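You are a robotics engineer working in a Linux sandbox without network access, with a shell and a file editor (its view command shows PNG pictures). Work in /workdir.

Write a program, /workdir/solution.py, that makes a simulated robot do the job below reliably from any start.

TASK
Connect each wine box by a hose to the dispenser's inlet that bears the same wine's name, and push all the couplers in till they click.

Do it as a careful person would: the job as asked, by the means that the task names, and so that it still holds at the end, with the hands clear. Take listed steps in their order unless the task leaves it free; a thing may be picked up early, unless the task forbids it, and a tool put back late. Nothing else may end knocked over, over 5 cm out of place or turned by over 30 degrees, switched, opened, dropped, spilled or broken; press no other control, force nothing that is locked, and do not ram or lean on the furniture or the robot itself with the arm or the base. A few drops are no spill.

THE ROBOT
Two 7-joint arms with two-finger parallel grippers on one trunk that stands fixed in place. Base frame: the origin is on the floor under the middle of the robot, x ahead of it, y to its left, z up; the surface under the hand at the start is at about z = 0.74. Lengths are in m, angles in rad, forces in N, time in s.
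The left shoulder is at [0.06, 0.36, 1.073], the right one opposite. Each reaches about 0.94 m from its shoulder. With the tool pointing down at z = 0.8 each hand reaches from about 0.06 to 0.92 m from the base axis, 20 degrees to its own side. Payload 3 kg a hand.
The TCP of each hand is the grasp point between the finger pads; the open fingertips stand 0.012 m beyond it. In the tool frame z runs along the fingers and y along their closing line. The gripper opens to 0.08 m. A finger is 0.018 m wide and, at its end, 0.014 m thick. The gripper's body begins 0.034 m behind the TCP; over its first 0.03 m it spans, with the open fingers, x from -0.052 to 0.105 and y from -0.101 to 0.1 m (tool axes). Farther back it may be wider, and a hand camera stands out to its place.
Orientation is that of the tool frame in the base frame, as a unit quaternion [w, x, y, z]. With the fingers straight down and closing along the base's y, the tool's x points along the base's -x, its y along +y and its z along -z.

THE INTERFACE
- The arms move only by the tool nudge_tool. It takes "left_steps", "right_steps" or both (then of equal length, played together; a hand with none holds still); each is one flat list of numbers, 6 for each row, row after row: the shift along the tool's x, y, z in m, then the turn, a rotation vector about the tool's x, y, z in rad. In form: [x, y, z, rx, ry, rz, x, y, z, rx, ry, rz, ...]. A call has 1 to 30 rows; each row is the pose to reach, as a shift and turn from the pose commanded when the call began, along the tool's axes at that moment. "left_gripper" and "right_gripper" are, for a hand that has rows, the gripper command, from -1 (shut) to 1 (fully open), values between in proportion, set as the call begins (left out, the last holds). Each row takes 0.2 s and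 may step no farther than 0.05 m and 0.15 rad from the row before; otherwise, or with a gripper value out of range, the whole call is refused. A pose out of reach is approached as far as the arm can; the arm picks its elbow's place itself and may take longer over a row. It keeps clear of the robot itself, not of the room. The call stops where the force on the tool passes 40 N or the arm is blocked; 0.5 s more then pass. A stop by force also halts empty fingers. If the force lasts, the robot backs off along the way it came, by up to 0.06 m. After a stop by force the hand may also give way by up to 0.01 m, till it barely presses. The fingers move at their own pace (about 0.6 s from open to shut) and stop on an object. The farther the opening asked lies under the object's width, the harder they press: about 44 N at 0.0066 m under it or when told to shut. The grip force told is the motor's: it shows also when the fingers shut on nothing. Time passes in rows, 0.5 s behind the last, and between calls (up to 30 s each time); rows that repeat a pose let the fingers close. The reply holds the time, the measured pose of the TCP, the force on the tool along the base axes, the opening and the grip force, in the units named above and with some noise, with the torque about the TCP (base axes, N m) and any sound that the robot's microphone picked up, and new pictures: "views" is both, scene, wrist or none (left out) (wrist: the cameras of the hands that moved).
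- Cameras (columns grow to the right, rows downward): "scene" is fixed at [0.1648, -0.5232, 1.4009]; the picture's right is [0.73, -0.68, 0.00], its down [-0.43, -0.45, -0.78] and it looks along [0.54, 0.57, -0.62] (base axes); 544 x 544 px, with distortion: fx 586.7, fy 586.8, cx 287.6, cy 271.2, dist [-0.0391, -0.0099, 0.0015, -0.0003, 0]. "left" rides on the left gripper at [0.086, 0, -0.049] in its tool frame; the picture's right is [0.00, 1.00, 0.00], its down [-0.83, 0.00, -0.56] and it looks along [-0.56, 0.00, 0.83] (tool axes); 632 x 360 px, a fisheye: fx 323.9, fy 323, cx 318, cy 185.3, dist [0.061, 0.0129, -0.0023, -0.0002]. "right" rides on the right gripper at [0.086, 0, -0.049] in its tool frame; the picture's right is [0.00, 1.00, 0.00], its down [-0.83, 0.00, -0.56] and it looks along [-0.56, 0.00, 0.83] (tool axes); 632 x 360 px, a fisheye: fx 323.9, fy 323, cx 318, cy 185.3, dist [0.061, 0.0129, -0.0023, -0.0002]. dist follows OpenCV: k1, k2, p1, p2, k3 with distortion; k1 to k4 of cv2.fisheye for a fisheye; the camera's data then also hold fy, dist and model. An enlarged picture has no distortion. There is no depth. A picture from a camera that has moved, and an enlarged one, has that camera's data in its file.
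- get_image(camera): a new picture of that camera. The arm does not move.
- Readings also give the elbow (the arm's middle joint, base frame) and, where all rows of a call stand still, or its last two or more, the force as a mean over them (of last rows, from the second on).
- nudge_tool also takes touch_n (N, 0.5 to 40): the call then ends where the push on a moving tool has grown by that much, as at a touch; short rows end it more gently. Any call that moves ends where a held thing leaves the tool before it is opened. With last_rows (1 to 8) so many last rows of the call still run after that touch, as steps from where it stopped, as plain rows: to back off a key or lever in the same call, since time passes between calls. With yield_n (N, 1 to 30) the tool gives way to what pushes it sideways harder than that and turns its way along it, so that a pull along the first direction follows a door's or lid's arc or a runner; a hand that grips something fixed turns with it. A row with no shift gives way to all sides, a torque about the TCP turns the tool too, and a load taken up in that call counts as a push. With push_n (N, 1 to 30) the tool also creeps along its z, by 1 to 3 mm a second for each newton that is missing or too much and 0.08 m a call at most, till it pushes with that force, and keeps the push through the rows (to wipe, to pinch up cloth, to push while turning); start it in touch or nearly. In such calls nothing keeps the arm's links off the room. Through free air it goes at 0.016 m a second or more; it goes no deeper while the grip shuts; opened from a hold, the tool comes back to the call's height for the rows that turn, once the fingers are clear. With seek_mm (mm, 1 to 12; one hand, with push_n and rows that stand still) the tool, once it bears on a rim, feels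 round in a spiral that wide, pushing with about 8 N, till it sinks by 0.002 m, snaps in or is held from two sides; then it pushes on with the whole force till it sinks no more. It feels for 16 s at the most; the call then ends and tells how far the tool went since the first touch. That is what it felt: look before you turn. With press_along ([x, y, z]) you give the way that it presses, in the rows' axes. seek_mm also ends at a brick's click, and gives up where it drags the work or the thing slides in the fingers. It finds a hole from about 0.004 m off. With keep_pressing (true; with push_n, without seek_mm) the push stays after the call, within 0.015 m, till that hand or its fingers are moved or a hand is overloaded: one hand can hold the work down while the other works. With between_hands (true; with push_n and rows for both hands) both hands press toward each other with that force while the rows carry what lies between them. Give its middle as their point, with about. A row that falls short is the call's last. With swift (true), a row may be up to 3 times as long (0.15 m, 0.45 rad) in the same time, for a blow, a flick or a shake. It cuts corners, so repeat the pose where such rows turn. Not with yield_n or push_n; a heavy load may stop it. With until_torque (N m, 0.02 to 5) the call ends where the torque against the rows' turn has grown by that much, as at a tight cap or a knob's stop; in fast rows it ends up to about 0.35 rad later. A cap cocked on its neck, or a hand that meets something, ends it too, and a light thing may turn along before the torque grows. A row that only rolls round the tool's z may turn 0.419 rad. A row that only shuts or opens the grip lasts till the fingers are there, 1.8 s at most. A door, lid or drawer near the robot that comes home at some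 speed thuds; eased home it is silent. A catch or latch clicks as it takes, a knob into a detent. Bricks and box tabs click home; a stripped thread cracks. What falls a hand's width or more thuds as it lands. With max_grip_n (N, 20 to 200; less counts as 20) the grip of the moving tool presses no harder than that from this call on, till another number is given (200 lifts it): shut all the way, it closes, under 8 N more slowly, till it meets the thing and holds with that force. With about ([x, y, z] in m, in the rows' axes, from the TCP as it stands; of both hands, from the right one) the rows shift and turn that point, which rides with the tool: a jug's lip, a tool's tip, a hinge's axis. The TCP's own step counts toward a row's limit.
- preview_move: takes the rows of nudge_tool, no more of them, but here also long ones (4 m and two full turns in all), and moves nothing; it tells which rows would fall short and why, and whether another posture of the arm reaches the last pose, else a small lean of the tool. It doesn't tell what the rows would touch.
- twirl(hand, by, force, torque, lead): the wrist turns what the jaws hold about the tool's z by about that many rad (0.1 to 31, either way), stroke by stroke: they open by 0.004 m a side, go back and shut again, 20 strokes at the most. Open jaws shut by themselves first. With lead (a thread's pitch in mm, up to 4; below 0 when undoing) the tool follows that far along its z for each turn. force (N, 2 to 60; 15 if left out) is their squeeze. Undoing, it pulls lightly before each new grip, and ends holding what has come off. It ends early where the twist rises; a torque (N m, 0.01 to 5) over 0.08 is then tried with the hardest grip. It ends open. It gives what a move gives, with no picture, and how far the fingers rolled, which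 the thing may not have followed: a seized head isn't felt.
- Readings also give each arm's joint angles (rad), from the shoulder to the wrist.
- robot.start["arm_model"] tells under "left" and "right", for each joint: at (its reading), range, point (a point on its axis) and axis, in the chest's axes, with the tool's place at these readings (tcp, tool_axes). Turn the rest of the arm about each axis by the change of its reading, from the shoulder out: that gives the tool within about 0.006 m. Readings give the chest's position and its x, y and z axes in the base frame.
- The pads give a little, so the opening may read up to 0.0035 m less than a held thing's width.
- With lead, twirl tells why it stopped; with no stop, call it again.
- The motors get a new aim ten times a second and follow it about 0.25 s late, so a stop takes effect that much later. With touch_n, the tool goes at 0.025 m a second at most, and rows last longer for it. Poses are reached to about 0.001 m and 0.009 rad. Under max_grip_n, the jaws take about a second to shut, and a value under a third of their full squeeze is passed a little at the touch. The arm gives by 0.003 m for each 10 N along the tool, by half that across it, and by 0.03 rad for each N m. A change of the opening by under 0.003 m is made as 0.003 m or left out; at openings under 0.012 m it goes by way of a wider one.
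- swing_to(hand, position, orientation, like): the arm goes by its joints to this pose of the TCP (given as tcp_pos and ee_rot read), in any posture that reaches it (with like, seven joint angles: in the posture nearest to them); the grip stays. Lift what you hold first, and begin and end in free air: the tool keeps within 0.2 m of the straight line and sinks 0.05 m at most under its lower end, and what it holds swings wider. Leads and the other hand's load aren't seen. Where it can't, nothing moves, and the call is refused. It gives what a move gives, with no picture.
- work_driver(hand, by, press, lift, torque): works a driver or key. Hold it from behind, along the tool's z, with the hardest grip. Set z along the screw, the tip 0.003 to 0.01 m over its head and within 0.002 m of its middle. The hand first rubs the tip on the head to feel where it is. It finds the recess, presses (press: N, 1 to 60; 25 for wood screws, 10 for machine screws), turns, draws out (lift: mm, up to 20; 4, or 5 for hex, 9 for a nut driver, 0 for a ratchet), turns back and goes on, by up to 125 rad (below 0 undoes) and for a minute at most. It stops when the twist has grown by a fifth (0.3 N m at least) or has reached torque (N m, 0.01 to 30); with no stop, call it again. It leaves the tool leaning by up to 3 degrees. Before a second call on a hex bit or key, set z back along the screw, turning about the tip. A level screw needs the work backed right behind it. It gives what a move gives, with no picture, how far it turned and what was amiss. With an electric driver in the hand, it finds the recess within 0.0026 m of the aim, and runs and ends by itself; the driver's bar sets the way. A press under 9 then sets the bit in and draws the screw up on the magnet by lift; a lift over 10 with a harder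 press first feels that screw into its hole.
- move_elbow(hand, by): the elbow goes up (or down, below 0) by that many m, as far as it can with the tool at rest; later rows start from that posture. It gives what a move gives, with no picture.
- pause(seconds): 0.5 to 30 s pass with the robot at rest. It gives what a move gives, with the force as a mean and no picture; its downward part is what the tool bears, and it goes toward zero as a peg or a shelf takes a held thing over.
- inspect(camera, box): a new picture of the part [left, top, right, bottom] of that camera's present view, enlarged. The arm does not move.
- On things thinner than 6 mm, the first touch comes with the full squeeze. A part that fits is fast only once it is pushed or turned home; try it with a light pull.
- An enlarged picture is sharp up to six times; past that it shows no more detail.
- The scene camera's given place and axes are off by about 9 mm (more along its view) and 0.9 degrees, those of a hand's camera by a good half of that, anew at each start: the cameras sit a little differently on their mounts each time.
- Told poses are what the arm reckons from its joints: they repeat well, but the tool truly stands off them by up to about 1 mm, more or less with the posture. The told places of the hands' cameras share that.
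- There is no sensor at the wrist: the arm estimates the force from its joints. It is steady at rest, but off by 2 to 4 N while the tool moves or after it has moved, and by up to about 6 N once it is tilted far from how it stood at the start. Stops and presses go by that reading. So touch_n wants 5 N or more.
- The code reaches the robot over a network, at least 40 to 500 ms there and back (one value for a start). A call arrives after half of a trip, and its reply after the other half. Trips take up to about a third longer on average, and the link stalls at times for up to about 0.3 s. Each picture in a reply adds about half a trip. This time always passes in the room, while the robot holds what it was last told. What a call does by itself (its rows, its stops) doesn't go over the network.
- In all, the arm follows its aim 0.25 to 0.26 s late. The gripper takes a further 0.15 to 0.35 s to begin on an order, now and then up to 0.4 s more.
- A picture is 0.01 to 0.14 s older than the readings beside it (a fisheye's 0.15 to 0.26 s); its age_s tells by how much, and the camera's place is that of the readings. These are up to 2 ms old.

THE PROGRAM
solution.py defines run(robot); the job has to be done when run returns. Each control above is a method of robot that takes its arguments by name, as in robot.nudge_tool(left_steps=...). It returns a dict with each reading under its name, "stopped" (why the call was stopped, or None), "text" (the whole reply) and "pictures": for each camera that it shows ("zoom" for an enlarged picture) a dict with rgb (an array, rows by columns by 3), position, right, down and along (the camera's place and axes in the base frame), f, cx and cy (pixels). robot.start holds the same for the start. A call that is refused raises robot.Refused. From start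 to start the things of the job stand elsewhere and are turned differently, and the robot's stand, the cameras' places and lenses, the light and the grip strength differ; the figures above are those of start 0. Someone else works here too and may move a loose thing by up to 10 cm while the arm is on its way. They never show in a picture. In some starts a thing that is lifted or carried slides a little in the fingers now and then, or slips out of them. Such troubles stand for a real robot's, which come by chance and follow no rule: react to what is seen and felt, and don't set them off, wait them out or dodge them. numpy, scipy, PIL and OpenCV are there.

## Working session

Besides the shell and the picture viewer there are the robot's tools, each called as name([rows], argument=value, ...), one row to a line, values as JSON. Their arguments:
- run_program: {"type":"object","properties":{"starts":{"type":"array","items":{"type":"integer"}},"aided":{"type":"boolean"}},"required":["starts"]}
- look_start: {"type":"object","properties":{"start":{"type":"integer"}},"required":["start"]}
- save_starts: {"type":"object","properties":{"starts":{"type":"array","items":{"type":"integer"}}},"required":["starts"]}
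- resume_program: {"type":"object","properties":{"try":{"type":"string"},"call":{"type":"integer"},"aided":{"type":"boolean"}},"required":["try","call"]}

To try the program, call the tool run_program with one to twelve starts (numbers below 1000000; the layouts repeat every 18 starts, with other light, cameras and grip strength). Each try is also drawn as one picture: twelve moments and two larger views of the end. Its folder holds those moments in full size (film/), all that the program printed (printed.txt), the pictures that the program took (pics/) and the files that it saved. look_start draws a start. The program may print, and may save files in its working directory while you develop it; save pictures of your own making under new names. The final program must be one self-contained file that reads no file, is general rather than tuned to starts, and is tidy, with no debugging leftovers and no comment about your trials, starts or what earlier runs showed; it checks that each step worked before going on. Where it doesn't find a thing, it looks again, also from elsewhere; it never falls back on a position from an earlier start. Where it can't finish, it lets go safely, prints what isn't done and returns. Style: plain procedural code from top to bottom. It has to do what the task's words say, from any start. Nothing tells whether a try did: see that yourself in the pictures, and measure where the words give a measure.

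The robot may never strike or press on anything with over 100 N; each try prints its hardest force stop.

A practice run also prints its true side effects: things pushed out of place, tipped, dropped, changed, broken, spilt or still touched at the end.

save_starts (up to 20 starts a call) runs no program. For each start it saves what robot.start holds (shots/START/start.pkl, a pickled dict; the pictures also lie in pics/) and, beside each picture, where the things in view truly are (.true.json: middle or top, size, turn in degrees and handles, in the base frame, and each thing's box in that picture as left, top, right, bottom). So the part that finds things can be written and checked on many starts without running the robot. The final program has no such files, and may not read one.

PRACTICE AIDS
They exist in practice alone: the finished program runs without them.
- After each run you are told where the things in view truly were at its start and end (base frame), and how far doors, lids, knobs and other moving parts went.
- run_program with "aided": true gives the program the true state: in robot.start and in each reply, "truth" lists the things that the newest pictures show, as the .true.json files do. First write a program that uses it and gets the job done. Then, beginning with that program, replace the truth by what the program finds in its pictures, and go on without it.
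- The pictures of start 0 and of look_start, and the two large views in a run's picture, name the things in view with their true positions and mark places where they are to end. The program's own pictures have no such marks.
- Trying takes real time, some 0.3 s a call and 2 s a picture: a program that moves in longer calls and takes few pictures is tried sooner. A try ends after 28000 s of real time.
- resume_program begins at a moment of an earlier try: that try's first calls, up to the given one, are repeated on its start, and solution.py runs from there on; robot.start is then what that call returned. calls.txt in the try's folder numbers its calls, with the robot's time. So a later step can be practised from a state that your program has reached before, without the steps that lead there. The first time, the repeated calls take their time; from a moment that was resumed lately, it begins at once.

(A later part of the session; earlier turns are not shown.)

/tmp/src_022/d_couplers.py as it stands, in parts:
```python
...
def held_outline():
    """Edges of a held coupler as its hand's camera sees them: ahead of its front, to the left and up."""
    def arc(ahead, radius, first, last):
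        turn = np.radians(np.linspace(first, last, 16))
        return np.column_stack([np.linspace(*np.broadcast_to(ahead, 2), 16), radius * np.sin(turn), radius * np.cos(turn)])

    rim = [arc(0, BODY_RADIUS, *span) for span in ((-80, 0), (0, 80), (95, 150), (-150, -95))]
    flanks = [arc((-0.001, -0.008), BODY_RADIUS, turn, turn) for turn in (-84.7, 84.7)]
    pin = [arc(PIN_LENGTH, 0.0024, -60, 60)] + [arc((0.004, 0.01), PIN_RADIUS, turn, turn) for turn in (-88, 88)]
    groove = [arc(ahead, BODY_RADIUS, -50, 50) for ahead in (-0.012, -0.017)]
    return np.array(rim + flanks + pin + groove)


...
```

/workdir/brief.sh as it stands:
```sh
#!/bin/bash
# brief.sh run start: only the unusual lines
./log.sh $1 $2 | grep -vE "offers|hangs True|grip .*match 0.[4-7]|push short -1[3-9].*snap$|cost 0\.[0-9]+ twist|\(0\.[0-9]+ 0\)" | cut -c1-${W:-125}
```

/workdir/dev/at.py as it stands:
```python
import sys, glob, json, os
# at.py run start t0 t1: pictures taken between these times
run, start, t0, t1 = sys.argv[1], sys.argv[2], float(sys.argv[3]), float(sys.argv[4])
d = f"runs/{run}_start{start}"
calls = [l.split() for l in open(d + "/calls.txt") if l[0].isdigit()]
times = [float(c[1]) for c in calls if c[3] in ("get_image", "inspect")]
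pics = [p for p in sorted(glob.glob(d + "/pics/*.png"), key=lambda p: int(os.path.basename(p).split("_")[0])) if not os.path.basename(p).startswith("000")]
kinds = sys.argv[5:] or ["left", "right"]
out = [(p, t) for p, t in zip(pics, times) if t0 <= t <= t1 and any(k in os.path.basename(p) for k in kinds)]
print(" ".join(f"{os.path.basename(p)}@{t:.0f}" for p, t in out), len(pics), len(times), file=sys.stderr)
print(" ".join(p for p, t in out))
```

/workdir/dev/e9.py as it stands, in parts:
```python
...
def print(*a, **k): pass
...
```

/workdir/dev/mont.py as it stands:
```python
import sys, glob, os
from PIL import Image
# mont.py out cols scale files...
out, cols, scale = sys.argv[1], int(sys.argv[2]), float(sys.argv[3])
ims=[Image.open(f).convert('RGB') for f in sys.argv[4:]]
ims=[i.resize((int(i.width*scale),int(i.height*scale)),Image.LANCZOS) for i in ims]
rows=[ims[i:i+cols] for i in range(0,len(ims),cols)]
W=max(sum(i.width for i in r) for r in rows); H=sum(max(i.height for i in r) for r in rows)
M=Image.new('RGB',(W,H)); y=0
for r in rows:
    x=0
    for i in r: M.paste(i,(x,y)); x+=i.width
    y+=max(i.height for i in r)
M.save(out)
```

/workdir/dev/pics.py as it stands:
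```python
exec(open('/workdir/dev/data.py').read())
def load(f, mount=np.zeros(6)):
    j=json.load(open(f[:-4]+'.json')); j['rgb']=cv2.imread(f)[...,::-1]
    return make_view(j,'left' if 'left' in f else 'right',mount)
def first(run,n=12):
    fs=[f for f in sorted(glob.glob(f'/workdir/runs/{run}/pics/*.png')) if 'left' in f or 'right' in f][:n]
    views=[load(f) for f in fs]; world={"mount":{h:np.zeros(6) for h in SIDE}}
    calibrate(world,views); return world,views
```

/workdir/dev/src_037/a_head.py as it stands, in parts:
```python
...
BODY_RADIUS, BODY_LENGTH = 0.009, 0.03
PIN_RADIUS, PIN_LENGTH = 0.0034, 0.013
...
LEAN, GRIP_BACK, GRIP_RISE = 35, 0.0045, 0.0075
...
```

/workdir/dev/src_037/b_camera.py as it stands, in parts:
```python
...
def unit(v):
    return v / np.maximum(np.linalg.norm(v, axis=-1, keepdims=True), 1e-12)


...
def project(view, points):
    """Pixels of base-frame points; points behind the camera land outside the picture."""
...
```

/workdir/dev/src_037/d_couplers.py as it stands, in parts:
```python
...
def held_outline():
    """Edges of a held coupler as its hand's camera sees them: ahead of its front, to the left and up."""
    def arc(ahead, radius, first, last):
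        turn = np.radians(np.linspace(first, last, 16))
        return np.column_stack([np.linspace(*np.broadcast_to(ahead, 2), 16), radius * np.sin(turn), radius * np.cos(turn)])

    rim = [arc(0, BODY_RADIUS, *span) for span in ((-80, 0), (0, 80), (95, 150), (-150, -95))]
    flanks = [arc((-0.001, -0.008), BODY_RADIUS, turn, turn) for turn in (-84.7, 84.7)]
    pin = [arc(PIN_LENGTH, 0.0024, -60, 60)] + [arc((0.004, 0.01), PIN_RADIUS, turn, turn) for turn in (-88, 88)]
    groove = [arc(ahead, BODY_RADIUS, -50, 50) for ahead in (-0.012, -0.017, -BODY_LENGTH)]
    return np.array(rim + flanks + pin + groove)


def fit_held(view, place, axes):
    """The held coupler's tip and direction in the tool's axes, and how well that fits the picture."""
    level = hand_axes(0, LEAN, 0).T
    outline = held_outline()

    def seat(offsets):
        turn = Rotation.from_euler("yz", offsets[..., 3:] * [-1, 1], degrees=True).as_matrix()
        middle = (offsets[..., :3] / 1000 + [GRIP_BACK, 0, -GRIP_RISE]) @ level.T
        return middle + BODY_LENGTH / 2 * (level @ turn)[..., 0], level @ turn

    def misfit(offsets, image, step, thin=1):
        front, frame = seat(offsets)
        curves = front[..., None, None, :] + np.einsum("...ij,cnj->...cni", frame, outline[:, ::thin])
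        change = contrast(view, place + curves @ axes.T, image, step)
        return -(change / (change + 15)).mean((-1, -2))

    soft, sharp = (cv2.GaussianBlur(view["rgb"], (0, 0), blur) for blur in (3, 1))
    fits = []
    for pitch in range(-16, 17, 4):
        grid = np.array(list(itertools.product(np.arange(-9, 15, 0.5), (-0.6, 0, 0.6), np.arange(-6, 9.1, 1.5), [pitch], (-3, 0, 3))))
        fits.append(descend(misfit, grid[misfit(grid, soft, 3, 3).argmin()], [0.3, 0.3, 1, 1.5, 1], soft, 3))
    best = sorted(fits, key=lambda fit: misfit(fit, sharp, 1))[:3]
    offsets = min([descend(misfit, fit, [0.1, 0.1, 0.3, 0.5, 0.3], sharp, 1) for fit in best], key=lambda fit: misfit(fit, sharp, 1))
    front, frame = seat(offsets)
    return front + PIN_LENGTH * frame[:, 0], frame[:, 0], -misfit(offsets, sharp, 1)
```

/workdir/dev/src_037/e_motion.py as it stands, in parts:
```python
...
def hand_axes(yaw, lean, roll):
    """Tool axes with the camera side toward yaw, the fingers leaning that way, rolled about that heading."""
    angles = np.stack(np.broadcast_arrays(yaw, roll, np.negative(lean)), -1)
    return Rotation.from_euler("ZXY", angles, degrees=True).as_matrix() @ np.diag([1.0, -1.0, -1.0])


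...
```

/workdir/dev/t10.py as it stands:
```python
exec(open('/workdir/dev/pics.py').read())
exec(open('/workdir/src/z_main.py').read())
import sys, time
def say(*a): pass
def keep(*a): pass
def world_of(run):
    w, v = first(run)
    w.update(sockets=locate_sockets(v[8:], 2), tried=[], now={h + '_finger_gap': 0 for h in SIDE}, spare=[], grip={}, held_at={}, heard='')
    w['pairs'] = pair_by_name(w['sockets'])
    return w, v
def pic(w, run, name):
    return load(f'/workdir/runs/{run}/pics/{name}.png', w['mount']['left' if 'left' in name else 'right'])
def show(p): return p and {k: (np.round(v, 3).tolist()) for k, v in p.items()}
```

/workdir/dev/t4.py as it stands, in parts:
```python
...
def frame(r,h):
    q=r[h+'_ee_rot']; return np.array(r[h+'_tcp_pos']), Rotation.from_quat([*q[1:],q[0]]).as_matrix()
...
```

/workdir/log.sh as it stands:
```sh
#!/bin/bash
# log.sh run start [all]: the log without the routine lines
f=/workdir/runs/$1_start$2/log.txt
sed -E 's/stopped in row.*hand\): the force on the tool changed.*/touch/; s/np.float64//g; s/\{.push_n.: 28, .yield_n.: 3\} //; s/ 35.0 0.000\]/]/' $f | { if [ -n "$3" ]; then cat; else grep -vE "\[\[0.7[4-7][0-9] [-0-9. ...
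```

```bash
cd /workdir && for s in 150 153 154 155 156 157 158 159 160 161; do echo "-- $s"; ./brief.sh 038 $s | grep -v "=== pair"; done; grep -l -iE "left the|slip|leaves" runs/*/log.txt | head
```

```text
-- 150
  114 grasp left [0.709 0.400 0.756 61.0] gap 0.034 cost 2.0 twist -30.0 pull 0
  176 drawn to [0.643 0.481] moved [[0.716 -0.084 -74.0]] length [0.569] (1.3 0) [0.800 -0.400 0.400]
  179 grasp right [0.710 -0.080 0.756 -48.0] gap 0.045 cost 1.3 twist 25.0 pull 0
  423 push short -13.2 [4.5 33.4 0.933] [-25.5 1.9 0.800] 
  698 slid -0.224 [-0.800 0.100 3.1] roll 0
-- 153
   86 grasp right [0.704 -0.249 0.756 -55.0] gap 0.045 cost 2.5 twist 40.0 pull 0
  150 drawn to [0.647 -0.490] moved [[0.724 0.071 72.0]] length [0.565] (1.6 0) [3.2 1.4 0.900]
  153 grasp left [0.718 0.067 0.756 45.0] gap 0.045 cost 1.7 twist -30.0 pull 0
  350 drawn to [0.634 -0.484] moved [[0.749 0.076 69.0]] length [0.572] (6.5 0.030) [0.900 1.6 0.800]
  352 drawn to [0.620 -0.509] moved [[0.738 0.051 72.0]] length [0.572] (2.4 0) [-0.700 0.600 1.1]
  357 drawn to [0.620 -0.534] moved [[0.731 0.029 72.0]] length [0.574] (2.0 0) [0.800 0.700 0.100]
  360 grasp left [0.724 0.026 0.756 38.0] gap 0.045 cost 2.0 twist -35.0 pull 0
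  444 push short -12.9 [-4.8 33.3 0.105] [-28.1 -1.0 2.6] heard: snap
-- 154
   77 grasp right [0.722 -0.255 0.756 -41.0] gap 0.060 cost 3.2 twist 45.0 pull 0
   88 shut gently 0.032 17.9 [0.900 -0.900 0.400]
   89 shut 0.032 31.1 [1.0 -0.900 0.400]
   91 grip gap 0.032
   91 lay down right [0.625 -0.299 -45.0]
  166 drawn to [0.643 -0.539] moved [[0.719 0.030 75.0]] length [0.575] (1.6 0) [2.5 1.0 -0.100]
  169 grasp left [0.713 0.027 0.756 46.0] gap 0.045 cost 1.6 twist -30.0 pull 0
  275 push short -12.7 [0.944 34.0 -0.049] [-27.5 3.0 0.400] heard: snap
  356 drawn to [0.620 0.476] moved [[0.617 -0.070 -62.0]] length [0.546] False [0.000 -1.6 2.4]
  361 drawn to [0.620 0.526] moved [[0.600 -0.049 -79.0]] length [0.576] (4.3 0) [0.000 -1.1 1.4]
  363 drawn to [0.620 0.551] moved [[0.592 -0.025 -83.0]] length [0.577] (4.8 0) [0.200 -1.9 1.5]
  366 drawn to [0.620 0.576] moved [[0.584 -0.001 -84.0]] length [0.578] (4.4 0) [1.1 -2.2 0.400]
  370 grasp right [0.575 0.002 0.756 -139.0] gap 0.080 cost 5.4 twist -55.0 pull 0
  383 shut gently 0.033 17.9 [0.500 0.000 1.9]
  384 shut 0.033 31.5 [0.400 -0.300 -0.400]
  386 grip gap 0.033
  386 lay down right [0.695 0.029 -85.0]
  392    ! right [[0.662 0.024 0.824 -98.5 34.8 0.104]]  [] [ far as the arm can: row 8 (row 8: the arm is stretched; short b
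  395    ! right [[0.660 0.022 0.781 -98.3 34.8 0.236]]  [] [ far as the arm can: row 10 (row 10: the arm is stretched; short
  401 grasp right [0.666 0.020 0.756 -95.0 25.0 0.000] gap 0.060 cost 3.1 twist -35.0 pull 0
  448 slid -1.6 [0.200 0.200 -1.7] roll 0
  461 push short -12.9 [-0.286 33.7 -0.153] [-28.3 2.7 -1.6] heard: snap
  638 slid -2.3 [-1.1 2.4 -4.0] roll 0
-- 155
  124 drawn to [0.620 -0.491] moved [[0.617 0.085 83.0]] length [0.575] (4.1 0) [-0.400 -0.400 0.600]
  252 grasp right [0.722 -0.295 0.756 -34.0] gap 0.060 cost 3.6 twist 50.0 pull 0
  263 shut gently 0.032 18.5 [-1.1 -0.800 2.5]
  265 shut 0.032 36.5 [-0.900 -0.700 2.6]
  266 grip gap 0.032
  266 lay down right [0.615 -0.299 -40.0]
  342 drawn to [0.644 -0.530] moved [[0.718 0.037 77.0]] length [0.573] (1.6 0) [0.000 0.500 1.2]
  345 grasp left [0.716 0.033 0.756 45.0] gap 0.045 cost 1.5 twist -30.0 pull 0
  507 drawn to [0.620 0.510] moved [[0.583 -0.063 -76.0]] length [0.575] (2.6 0) [-3.0 -1.9 -0.800]
  509 drawn to [0.620 0.535] moved [[0.575 -0.042 -83.0]] length [0.579] (5.4 0) [-2.1 -1.8 -0.400]
  511 drawn to [0.620 0.560] moved [[0.578 -0.016 -84.0]] length [0.578] (2.6 0) [-2.3 -1.2 -1.0]
  516 grasp right [0.582 -0.012 0.761 -108.0] gap 0.045 cost 5.7 twist -25.0 pull 0
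  721 slid -0.164 [-1.5 -1.0 3.1] roll 0
  730 slid 0.119 [-1.5 -1.9 3.5] roll 0
  739 slid -0.077 [-1.1 -1.2 2.7] roll 0
  741 lay down right [0.685 0.014 0.000]
-- 156
   90 grasp left [0.699 0.396 0.756 67.0] gap 0.045 cost 1.2 twist -25.0 pull 0
  156 drawn to [0.643 0.510] moved [[0.711 -0.055 -75.0]] length [0.570] (1.1 0) [0.100 -2.5 0.500]
  159 grasp right [0.704 -0.052 0.756 -55.0] gap 0.045 cost 1.1 twist 20.0 pull 0
  509 drawn to [0.620 0.509] moved [[0.585 -0.022 -57.0]] length [0.533] False [0.900 1.3 -0.400]
  512 drawn to [0.620 0.534] moved [[0.572 -0.018 -66.0]] length [0.555] (5.5 0) [1.1 0.000 -0.900]
  514 drawn to [0.620 0.559] moved [[0.572 0.004 -69.0]] length [0.558] (4.5 0) [0.700 -1.3 0.100]
  516 drawn to [0.620 0.584] moved [[0.574 0.025 -66.0]] length [0.561] (5.7 0.072) [-0.300 -0.700 -1.1]
  521 drawn to [0.620 0.609] moved [[0.578 0.033 -79.0]] length [0.578] (6.2 0.078) [0.600 -1.8 -0.200]
  524 drawn to [0.620 0.634] moved [[0.587 0.054 -81.0]] length [0.582] (6.2 0.078) [1.1 -1.4 0.700]
  526 drawn to [0.620 0.659] moved [[0.602 0.078 -79.0]] length [0.582] (6.7 0.074) [1.5 0.000 0.500]
  586 drawn to [0.620 0.519] moved [[0.622 -0.048 -63.0]] length [0.566] (1.7 0) [1.2 -0.500 -0.500]
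  589 grasp right [0.616 -0.046 0.756 -29.0] gap 0.045 cost 2.2 twist 35.0 pull 0
  602 shut gently 0.018 17.0 [0.400 1.3 2.1]
  778 grasp right [0.655 -0.075 0.756 -89.0 25.0 0.000] gap 0.027 cost 1.7 twist -10.0 pull 0
-- 157
   90 grasp left [0.700 0.394 0.756 64.0] gap 0.045 cost 1.2 twist -25.0 pull 0
  154 drawn to [0.648 0.510] moved [[0.721 -0.055 -74.0]] length [0.569] (1.6 0) [-0.600 -3.1 1.8]
  157 grasp right [0.719 -0.050 0.756 -43.0] gap 0.045 cost 1.4 twist 30.0 pull 0
  404 slid -1.4 [-0.800 0.700 -1.3] roll 0
  537 slid -2.5 [-1.1 1.2 -0.900] roll 0
  620    ! left [[0.609 0.152 0.982 75.8 43.7 -0.620]] touch
  620 hangs False [-0.344 0.661 1.1 1.8 -1.2 1.7 -0.677] spot 0.645 -0.080
  629 drawn to [0.620 0.487] moved [[0.580 -0.093 -92.0]] length [0.581] (6.7 0.071) [-2.1 -4.7 0.700]
  631 drawn to [0.620 0.512] moved [[0.569 -0.063 -91.0]] length [0.577] (6.3 0) [-2.5 -1.0 1.4]
  633 drawn to [0.620 0.537] moved [[0.562 -0.039 -89.0]] length [0.578] (2.9 0) [-2.0 -4.1 -0.200]
  637 grasp right [0.563 -0.034 0.756 -72.0] gap 0.034 cost 1.8 twist 20.0 pull 0
  672 slid -2.4 [-0.100 0.600 -3.5] roll 0
  703 lay down left [0.675 0.453 60.0]
  713    ! left [[0.672 0.450 0.760 60.1 34.9 0.106]] touch
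  719 again left [0.672 0.450 0.760] [[0.673 0.455 56.0]]
-- 158
  178 grasp left [0.702 0.040 0.756 59.0] gap 0.027 cost 1.0 twist -10.0 pull 0
  234 slid -2.3 [-1.3 -0.600 -2.9] roll 12
  286 slid -2.5 [-1.0 -1.2 -0.900] roll 0
  640 push short -12.2 [4.5 32.3 -0.110] [-26.6 1.6 -0.500] 
  725 drawn to [0.620 -0.559] moved [[0.571 0.012 76.0]] length [0.572] (4.7 0) [-0.300 0.100 -1.6]
  728 drawn to [0.620 -0.584] moved [[0.569 -0.012 78.0]] length [0.574] (1.3 0) [-1.7 0.800 -0.800]
  733 grasp left [0.575 -0.015 0.761 105.0] gap 0.045 cost 5.3 twist 25.0 pull 0
  748 grip left tip [31.9 -1.5 -17.0] way [-3.5 -0.331] match 0.343 free 17.8 gap 16.3
  748 lay down left [0.615 -0.030 90.0]
  758    ! left [[0.615 -0.036 0.765 90.1 35.0 -0.102]] touch
-- 159
   78 grasp left [0.713 0.429 0.756 50.0] gap 0.045 cost 2.4 twist -40.0 pull 0
  144 drawn to [0.646 0.481] moved [[0.733 -0.074 -72.0]] length [0.562] (2.0 0) [0.800 0.100 -1.2]
  146 drawn to [0.632 0.506] moved [[0.724 -0.051 -76.0]] length [0.564] (1.8 0) [0.300 0.500 -1.0]
  149 grasp right [0.722 -0.046 0.756 -41.0] gap 0.045 cost 1.8 twist 35.0 pull 0
  317 drawn to [0.648 -0.551] moved [[0.730 0.013 76.0]] length [0.570] (2.2 0) [1.3 0.000 1.5]
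  319 drawn to [0.633 -0.576] moved [[0.722 -0.013 77.0]] length [0.570] (1.8 0) [0.200 0.800 0.400]
  322 grasp left [0.720 -0.017 0.756 42.0] gap 0.045 cost 1.8 twist -35.0 pull 0
  403 push short -13.4 [7.0 30.5 0.466] [-27.4 3.2 -0.200] 
  486 drawn to [0.633 -0.560] moved [[0.655 0.010 71.0]] length [0.571] (5.4 0) [2.0 0.900 0.000]
  489 drawn to [0.620 -0.585] moved [[0.642 -0.014 76.0]] length [0.572] (5.9 0) [2.0 -0.200 1.2]
  655 drawn to [0.620 0.560] moved [[0.603 0.016 -59.0]] length [0.545] False [-1.3 -1.9 -1.6]
  657 drawn to [0.620 0.585] moved [[0.592 0.031 -65.0]] length [0.555] (1.7 0) [-0.800 0.300 -1.4]
  660 grasp right [0.591 0.034 0.756 -66.0] gap 0.023 cost 1.5 twist 0.000 pull 0
  725 push short -12.9 [9.8 30.6 -8.4] [-30.5 -0.700 0.600] heard: snap
-- 160
   76 grasp right [0.736 -0.210 0.756 -40.0 42.0 0.000] gap 0.060 cost 3.9 twist 50.0 pull 0
   88 shut gently 0.033 16.9 [2.9 0.300 -1.4]
   89 shut 0.033 41.7 [2.8 0.200 -1.4]
   91 grip gap 0.033
   91 lay down right [0.615 -0.224 -40.0]
  231 push short -12.5 [-0.582 31.9 11.8] [-24.6 2.9 -2.2] heard: snap
  362 drawn to [0.620 -0.615] moved [[0.652 -0.042 79.0]] length [0.574] (5.6 0) [1.4 2.3 -1.3]
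  364 drawn to [0.620 -0.640] moved [[0.646 -0.067 83.0]] length [0.573] (6.5 0) [2.4 3.3 -1.8]
  368 drawn to [0.620 -0.665] moved [[0.643 -0.089 84.0]] length [0.576] (6.9 0) [3.1 1.2 -0.900]
  372 grasp left [0.642 -0.095 0.761 63.0] gap 0.045 cost 6.9 twist -20.0 pull 0
  534 drawn to [0.621 -0.561] moved [[0.571 0.010 75.0]] length [0.573] (6.3 0) [2.6 4.6 -0.300]
  536 drawn to [0.620 -0.586] moved [[0.569 -0.014 81.0]] length [0.574] (6.3 0) [0.500 4.8 -1.5]
  538 drawn to [0.620 -0.611] moved [[0.567 -0.038 86.0]] length [0.576] (5.8 0) [2.9 2.6 -1.3]
  543 grasp left [0.567 -0.040 0.761 84.0] gap 0.027 cost 6.3 twist 0.000 pull 0
  579 push short -12.9 [-1.3 36.8 -0.290] [-26.8 3.5 -1.3] heard: snap
-- 161
   88 grasp left [0.722 0.336 0.756 43.0] gap 0.045 cost 3.4 twist -45.0 pull 0
   99 shut gently 0.032 16.6 [-1.0 -2.2 0.600]
  100 shut 0.032 41.1 [-1.2 -2.3 0.800]
  102 grip gap 0.032
  102 lay down left [0.635 0.311 45.0]
  176 drawn to [0.620 0.500] moved [[0.652 -0.076 -79.0]] length [0.577] (5.9 0) [-0.100 -2.3 -1.8]
  178 drawn to [0.620 0.525] moved [[0.656 -0.051 -80.0]] length [0.577] (6.3 0) [-1.2 -1.9 -0.600]
  180 drawn to [0.620 0.550] moved [[0.661 -0.026 -78.0]] length [0.577] (6.3 0) [-0.800 -1.4 -0.300]
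  182 drawn to [0.620 0.575] moved [[0.664 0.001 -79.0]] length [0.576] (14.9 0.063) [-0.900 -2.2 -1.2]
  186 drawn to [0.620 0.600] moved [[0.667 0.026 -79.0]] length [0.576] (12.6 0.074) [-0.400 -2.2 -1.0]
  188 drawn to [0.620 0.625] moved [[0.666 0.047 -75.0]] length [0.580] (9.3 0.077) [-1.4 -1.8 -0.800]
  190 drawn to [0.620 0.650] moved [[0.662 0.073 -83.0]] length [0.578] (19.6 0.065) [-0.100 -1.8 -1.4]
  246 drawn to [0.622 0.481] moved [[0.675 -0.092 -76.0]] length [0.576] (6.3 0) [-0.500 -2.2 -1.3]
  248 drawn to [0.620 0.506] moved [[0.665 -0.069 -79.0]] length [0.577] (4.7 0) [-1.4 -2.0 -0.900]
  250 drawn to [0.620 0.531] moved [[0.662 -0.043 -82.0]] length [0.576] (6.3 0) [-0.300 -3.2 -0.700]
  254 drawn to [0.620 0.556] moved [[0.659 -0.021 -83.0]] length [0.578] (6.3 0) [-1.9 -2.1 -1.6]
  258 grasp right [0.657 -0.014 0.761 -82.0] gap 0.027 cost 6.3 twist 0.000 pull 0
  360 grasp right [0.694 -0.400 0.756 -52.0] gap 0.045 cost 2.0 twist 35.0 pull 0
  423 drawn to [0.638 -0.551] moved [[0.712 0.009 74.0]] length [0.565] (1.1 0) [-0.300 0.300 3.2]
  426 grasp left [0.710 0.004 0.756 49.0] gap 0.045 cost 1.1 twist -25.0 pull 0
  461 slid -0.469 [-0.400 -0.400 2.4] roll 0
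  592 drawn to [0.620 -0.461] moved [[0.605 0.103 71.0]] length [0.564] (1.3 0) [-0.200 0.700 2.5]
  596 grasp left [0.604 0.099 0.756 71.0] gap 0.027 cost 1.3 twist 0.000 pull 0
  674 push short -26.4 [-8.6 27.0 9.0] [-27.2 -0.800 0.000] heard: snap
  755 drawn to [0.620 0.520] moved [[0.615 -0.018 -46.0]] length [0.538] False [-0.400 -3.1 -0.700]
  757 drawn to [0.620 0.545] moved [[0.604 -0.005 -58.0]] length [0.551] (6.3 0.080) [0.300 -2.0 -1.2]
  759 drawn to [0.620 0.570] moved [[0.596 0.014 -60.0]] length [0.557] (5.7 0.072) [0.000 -3.2 -1.5]
  761 drawn to [0.620 0.595] moved [[0.596 0.034 -63.0]] length [0.562] (5.5 0.070) [-0.500 -3.1 -1.2]
  765 drawn to [0.620 0.620] moved [[0.600 0.049 -70.0]] length [0.571] (5.8 0.073) [-0.800 -3.1 -1.3]
runs/033_start128/log.txt
```

View /workdir/runs/038_start161/film.png

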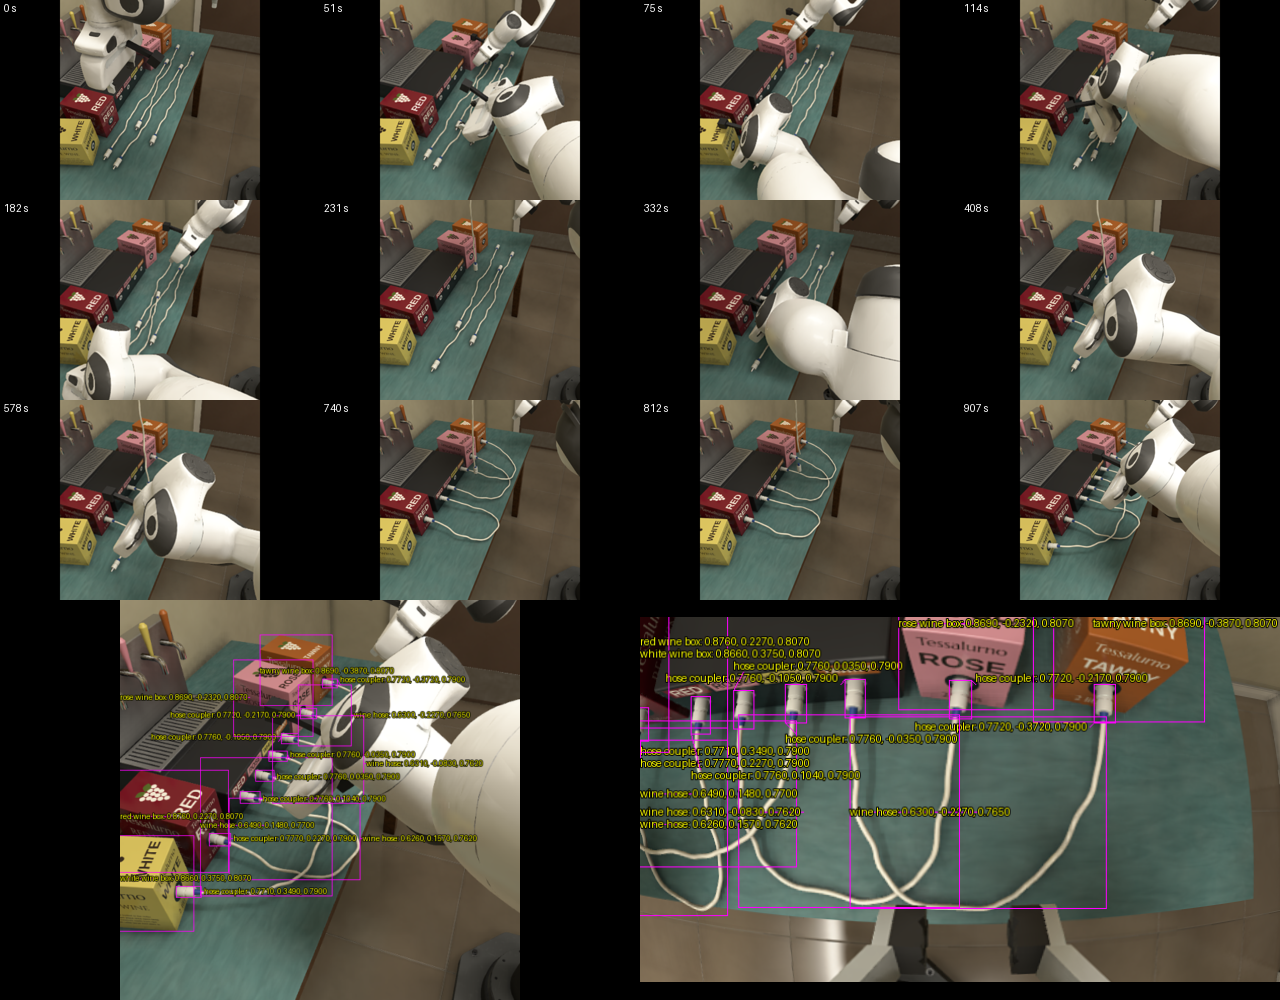

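```bash
cd /workdir && awk '$1>=590 && $1<=725' runs/038_start157/log.txt | grep -v "^ *[0-9]* *! .*row 1[0-9]" | cut -c1-150; echo; awk '$1>=700 && $1<=790' runs/038_start155/log.txt | grep -E "grip|slid|socket" | cut -c1-120; python3 - <<'E'
import re,glob,numpy as np
for f in sorted(glob.glob('/workdir/runs/03[0-9]_start*/log.txt')):
    for l in open(f):
        m=re.match(r'\s*(\d+) look down (\w+) \[(.*?)\] found (None|\[(.*?)\])',l)
        if m:
            a=np.array(m[3].split(),float)
            if m[4]=='None' or np.hypot(*(a-np.array(m[5].split(),float))[:2])>0.02: print(f.split('/')[-2],l.strip()[:100])
        m=re.match(r'\s*(\d+) socket .* by \[(.*?)\]',l)
        if m and np.abs(np.array(m[2].split(),float)).max()>8: print(f.split('/')[-2],l.strip()[:100])
E
```

```text
  590 === pair [0.400 0.015]
  590 offers [(1.1 l [58 19]) (1.1 r [63 -40])]
  596 look down left [0.581 0.187 89.0] found [0.582 0.187 89.0]
  596 grasp left [0.582 0.183 0.756 89.0 35.0 0.000] gap 0.027 cost 0.270 twist 0.000 pull 0
  606 landed [0.129 -0.551 0.100]
  608 shut gently 0.017 16.3 [-1.7 -1.7 0.000]
  609 shut 0.017 27.7 [-1.7 -1.7 0.100]
  611 grip left tip [32.6 -0.112 -7.7] way [0.447 -0.035] match 0.575 free 18.3 gap 16.6
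  620    ! left [[0.609 0.152 0.982 75.8 43.7 -0.620]] stopped in row 5 (left hand): the force on the tool changed by as much [] []
  620 hangs False [-0.344 0.661 1.1 1.8 -1.2 1.7 -0.677] spot 0.645 -0.080
  627 drawn to [0.631 0.462] moved [] length [] False [-3.0 -4.1 0.000]
  629 drawn to [0.620 0.487] moved [[0.580 -0.093 -92.0]] length [0.581] (6.7 0.071) [-2.1 -4.7 0.700]
  631 drawn to [0.620 0.512] moved [[0.569 -0.063 -91.0]] length [0.577] (6.3 0) [-2.5 -1.0 1.4]
  633 drawn to [0.620 0.537] moved [[0.562 -0.039 -89.0]] length [0.578] (2.9 0) [-2.0 -4.1 -0.200]
  637 look down right [0.562 -0.039 -89.0] found [0.563 -0.039 -92.0]
  637 grasp right [0.563 -0.034 0.756 -72.0 35.0 0.000] gap 0.034 cost 1.8 twist 20.0 pull 0
  647 landed [0.034 0.143 0.300]
  649 shut gently 0.017 17.9 [-0.200 0.900 2.4]
  650 shut 0.017 28.2 [-0.700 0.300 3.6]
  652 grip right tip [29.0 -0.807 -6.9] way [-0.226 -4.9] match 0.433 free 14.9 gap 16.9
  652 plug right [0.790 0.015 0.790] roll 0 room 0.011
  666 grip right tip [28.6 -2.0 -8.0] way [-0.317 -4.1] match 0.474 free 14.5 gap 16.9
  666 socket [0.790 0.014 0.792] 0.030 by [-0.180 -1.0 1.6] 0.030 sharp 0.590
  672    ! right [[0.763 0.015 0.796 0.616 39.0 0.025]] stopped in row 9 (right hand): the force on the tool changed by as muc [] []
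  672 slid -2.4 [-0.100 0.600 -3.5] roll 0
  675    ! right [[0.774 0.015 0.796 0.800 38.5 0.206]]  [heard: snap] []
  675 push short -13.1 [0.800 38.5 0.206] [-29.1 -2.8 -1.6] heard: snap
  682 plug left [0.790 0.400 0.790] roll 0 room 0.017
  692 grip left tip [30.8 -0.169 1.7] way [0.397 17.7] match 0.564 free 17.7 gap 16.4
  692 socket [0.789 0.399 0.790] -0.807 by [-0.831 -0.799 0.391] 0.193 sharp 0.620
  703 lay down left [0.675 0.453 60.0]
  719 again left [0.672 0.450 0.760] [[0.673 0.455 56.0]]
  719 elbow left [-1.4 0.700 1.2 2.2 -1.5 0.365 -2.3] [-1.5 0.855 1.3 2.2 -1.6 0.508 -2.3]
  722 look down left [0.673 0.455 56.0] found [0.673 0.455 56.0]
  722 grasp left [0.671 0.451 0.756 56.0 35.0 0.000] gap 0.027 cost 0.270 twist 0.000 pull 0

  702 grip right tip [30.2 -1.6 -9.4] way [-0.251 -8.1] match 0.526 free 16.4 gap 16.6
  715 grip right tip [28.1 -1.1 -15.9] way [-0.880 -7.6] match 0.499 free 15.2 gap 16.6
  715 socket [0.789 0.014 0.792] -0.043 by [-0.549 -1.6 2.0] -0.043 sharp 0.565
  721 slid -0.164 [-1.5 -1.0 3.1] roll 0
  724 grip right tip [28.2 -1.1 -16.3] way [-1.000 -7.9] match 0.494 free 15.4 gap 16.6
  724 socket [0.789 0.014 0.792] -0.064 by [-0.003 0.046 0.139] -0.021 sharp 0.583
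  730 slid 0.119 [-1.5 -1.9 3.5] roll 0
  733 grip right tip [28.0 -1.0 -16.5] way [-0.979 -7.6] match 0.474 free 15.2 gap 16.6
  733 socket [0.788 0.014 0.792] -0.032 by [-0.205 -0.054 -0.052] 0.032 sharp 0.580
  739 slid -0.077 [-1.1 -1.2 2.7] roll 0
032_start121 455 look down left [0.647 -0.103 45.0] found [0.594 -0.070 93.0]
032_start121 571 look down left [0.673 0.310 105.0] found None
032_start121 635 look down right [0.589 -0.145 -142.0] found [0.554 -0.167 -124.0]
033_start126 379 look down right [0.756 -0.111 -24.0] found [0.753 -0.160 -56.0]
033_start127 150 look down right [0.654 0.075 -71.0] found [0.642 0.112 101.0]
033_start127 584 look down left [0.599 -0.097 75.0] found [0.605 -0.052 95.0]
033_start128 735 look down right [0.785 -0.120 12.0] found [0.760 -0.168 2.0]
033_start128 783 look down right [0.681 -0.142 11.0] found [0.670 -0.113 27.0]
033_start130 186 look down right [0.625 0.027 -75.0] found [0.647 -0.018 -44.0]
033_start131 168 look down right [0.616 -0.026 -90.0] found [0.606 -0.045 -84.0]
033_start131 194 look down right [0.599 0.025 -84.0] found [0.604 -0.014 -77.0]
033_start131 237 look down right [0.598 0.060 -85.0] found [0.604 0.037 -81.0]
033_start131 256 look down right [0.601 0.058 -81.0] found [0.605 0.035 -85.0]
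033_start131 276 look down right [0.601 0.068 -85.0] found [0.602 0.036 -80.0]
033_start131 393 look down right [0.600 0.090 -86.0] found [0.644 0.108 -61.0]
033_start133 689 look down left [0.616 0.002 75.0] found [0.623 0.023 80.0]
033_start134 632 look down left [0.546 -0.086 95.0] found [0.670 -0.151 -83.0]
```

```bash
cd /workdir && python3 dev/mont.py /tmp/m.png 3 1 $(python3 dev/at.py 038 157 588 630 left right scene); ls runs/038_start155/grip*.pkl | tail -8
```

```text
runs/038_start155/grip019.pkl
runs/038_start155/grip020.pkl
runs/038_start155/grip021.pkl
runs/038_start155/grip023.pkl
runs/038_start155/grip025.pkl
runs/038_start155/grip027.pkl
runs/038_start155/grip028.pkl
runs/038_start155/grip030.pkl276_left.png@590 277_right.png@590 279_left.png@596 291_right.png@620 292_scene.png@620 295_right.png@627 297_right.png@629 88 88
```

View /tmp/m.png

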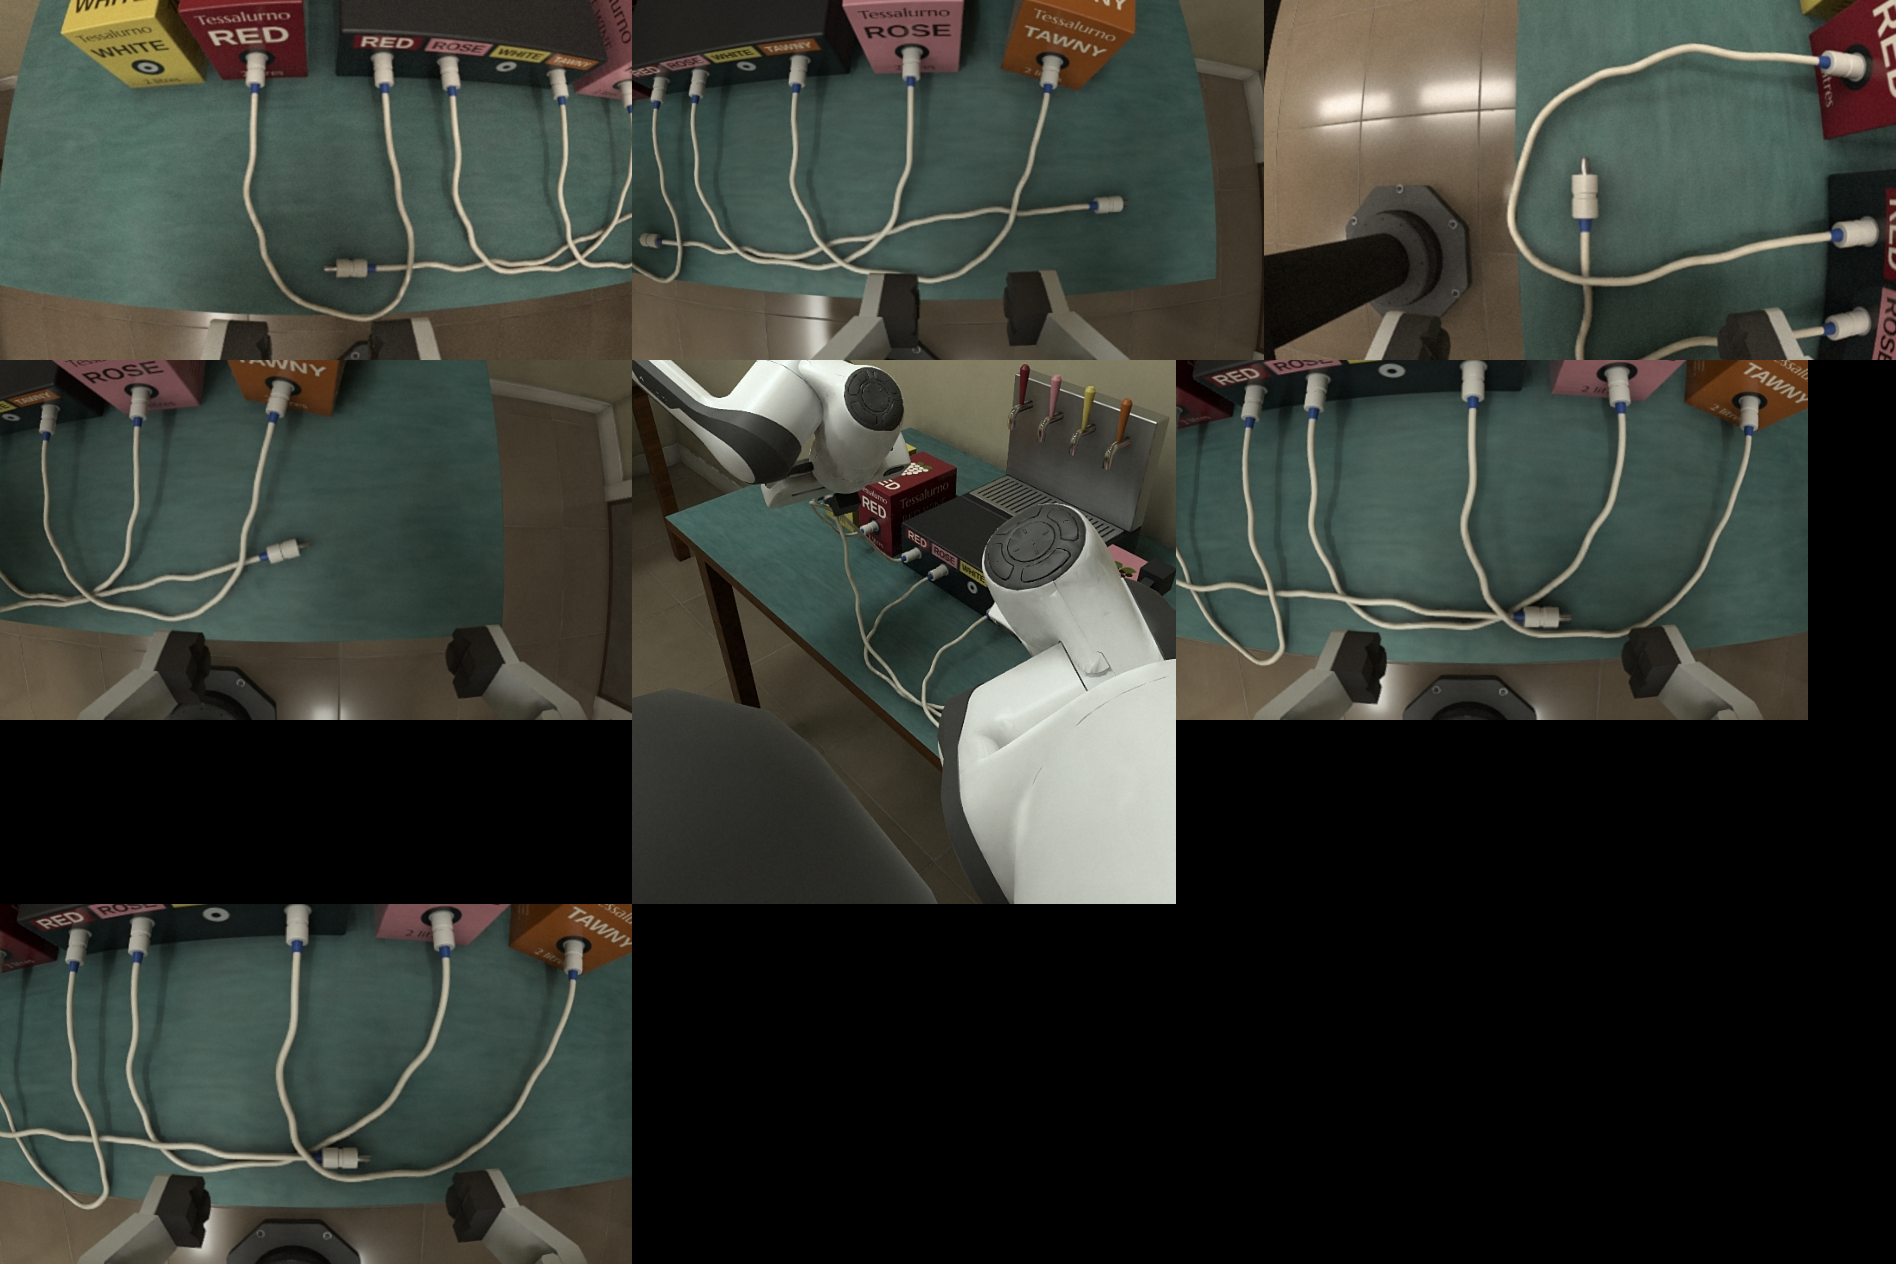

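```bash
cd /workdir && cat > dev/g1.py <<'E'
exec(open('/workdir/dev/t10.py').read())
import pickle
def loadgrip(f):
    v,(p,a),tip,way = pickle.load(open(f,'rb')); v['rgb']=v['rgb'].astype(np.float32); return v,p,a,tip,way
def draw(v,p,a,tip,way,col=(255,0,0),im=None):
    im = v['rgb'].astype(np.uint8).copy() if im is None else im
    left = unit(np.cross(hand_axes(0,LEAN,0)[2], way)); frame=np.column_stack([way,left,np.cross(way,left)])
    pts = (tip-PIN_LENGTH*way) + held_outline() @ frame.T
    for q in project(v, p+pts.reshape(-1,3)@a.T): cv2.circle(im,tuple(int(round(c)) for c in q),1,col,-1)
    return im
if __name__=='__main__' and len(sys.argv)>1:
    ims=[draw(*loadgrip('/workdir/runs/'+f)) for f in sys.argv[1:]]
    print(ims[0].shape)
    cv2.imwrite('/tmp/m.png', np.hstack(ims)[...,::-1])
E
ls runs/036_start134/grip*.pkl | tail -7; python3 dev/g1.py 038_start155/grip020.pkl 038_start155/grip021.pkl 036_start134/grip020.pkl 036_start134/grip022.pkl
```

```text
runs/036_start134/grip019.pkl
runs/036_start134/grip020.pkl
runs/036_start134/grip021.pkl
runs/036_start134/grip023.pkl
runs/036_start134/grip025.pkl
runs/036_start134/grip027.pkl
runs/036_start134/grip029.pklTraceback (most recent call last):
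  File "/workdir/dev/g1.py", line 12, in <module>
    ims=[draw(*loadgrip('/workdir/runs/'+f)) for f in sys.argv[1:]]
               ~~~~~~~~^^^^^^^^^^^^^^^^^^^^
  File "/workdir/dev/g1.py", line 4, in loadgrip
    v,(p,a),tip,way = pickle.load(open(f,'rb')); v['rgb']=v['rgb'].astype(np.float32); return v,p,a,tip,way
                                  ~~~~^^^^^^^^
FileNotFoundError: [Errno 2] No such file or directory: '/workdir/runs/036_start134/grip022.pkl'
```

```bash
cd /workdir && python3 dev/g1.py 038_start155/grip020.pkl 038_start155/grip021.pkl 036_start134/grip021.pkl 036_start134/grip023.pkl
```

```text
(632, 632, 3)
```

View /tmp/m.png

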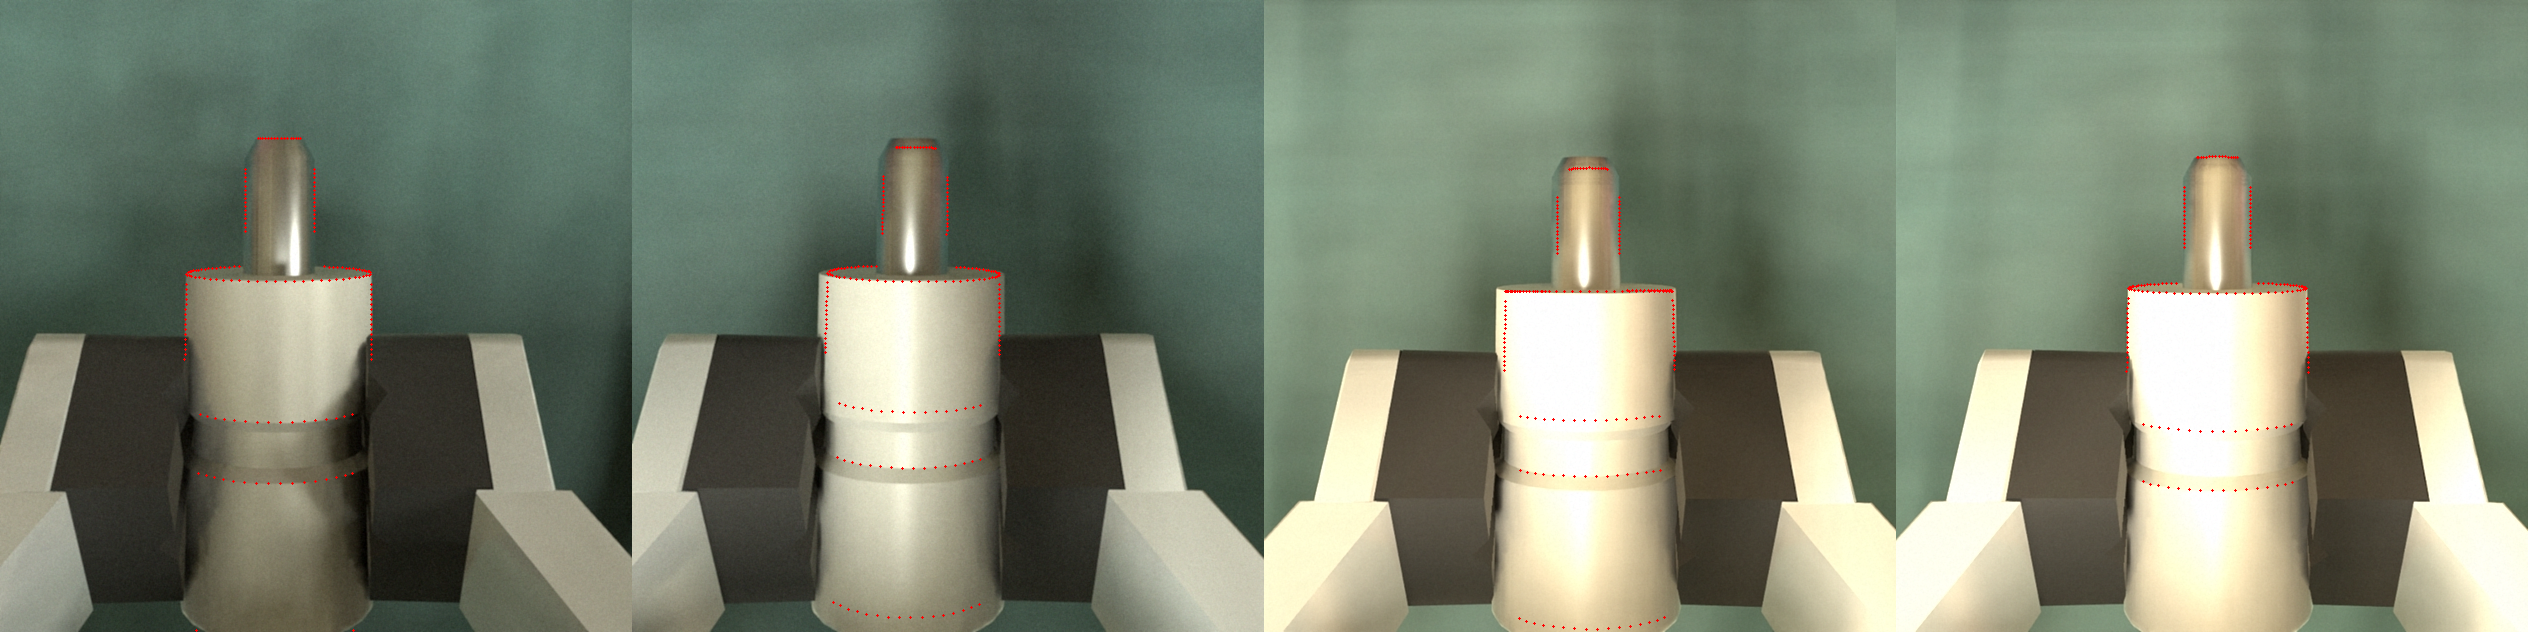

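```bash
cd /workdir && cat > dev/g2.py <<'E'
import sys; ARG=sys.argv[1:]; sys.argv=sys.argv[:1]
exec(open('/workdir/dev/g1.py').read())
src=open('/workdir/src/d_couplers.py').read()
var=ARG[0]
if var in 'bcd': src=src.replace('(-0.012, -0.017, -BODY_LENGTH)','(-0.012, -0.017)')
if var in 'cd': src=src.replace('rim + flanks + pin + groove','rim + 2 * flanks + pin + groove')
if var in 'd':
    src=src.replace('for pitch in range(-16, 17, 4):','for pitch, heights in itertools.product(range(-16, 17, 4), ((-6, -4.5, -3), (-1.5, 0, 1.5), (3, 4.5, 6, 7.5))):').replace('np.arange(-6, 9.1, 1.5), [pitch]','heights, [pitch]')
exec(src)
out={}
t0=time.time()
for f in sorted(glob.glob('/workdir/runs/03[678]_start*/grip*.pkl')):
    v,p,a,tip,way=loadgrip(f)
    if var!='a': tip,way,m=fit_held(v,p,a)
    else: m=0
    L=hand_axes(0,LEAN,0)
    out[f]=(v['hand'],1000*L@tip,np.degrees(np.arcsin(L@way))[1:],m,p)
pickle.dump(out,open(f'/tmp/g_{var}.pkl','wb')); print(var,len(out),time.time()-t0)
E
(python3 dev/g2.py a; python3 dev/g2.py b) & python3 dev/g2.py c; wait
```

```text
a 304 0.15811944007873535
b 304 320.8592622280121
c 304 357.5720307826996
```

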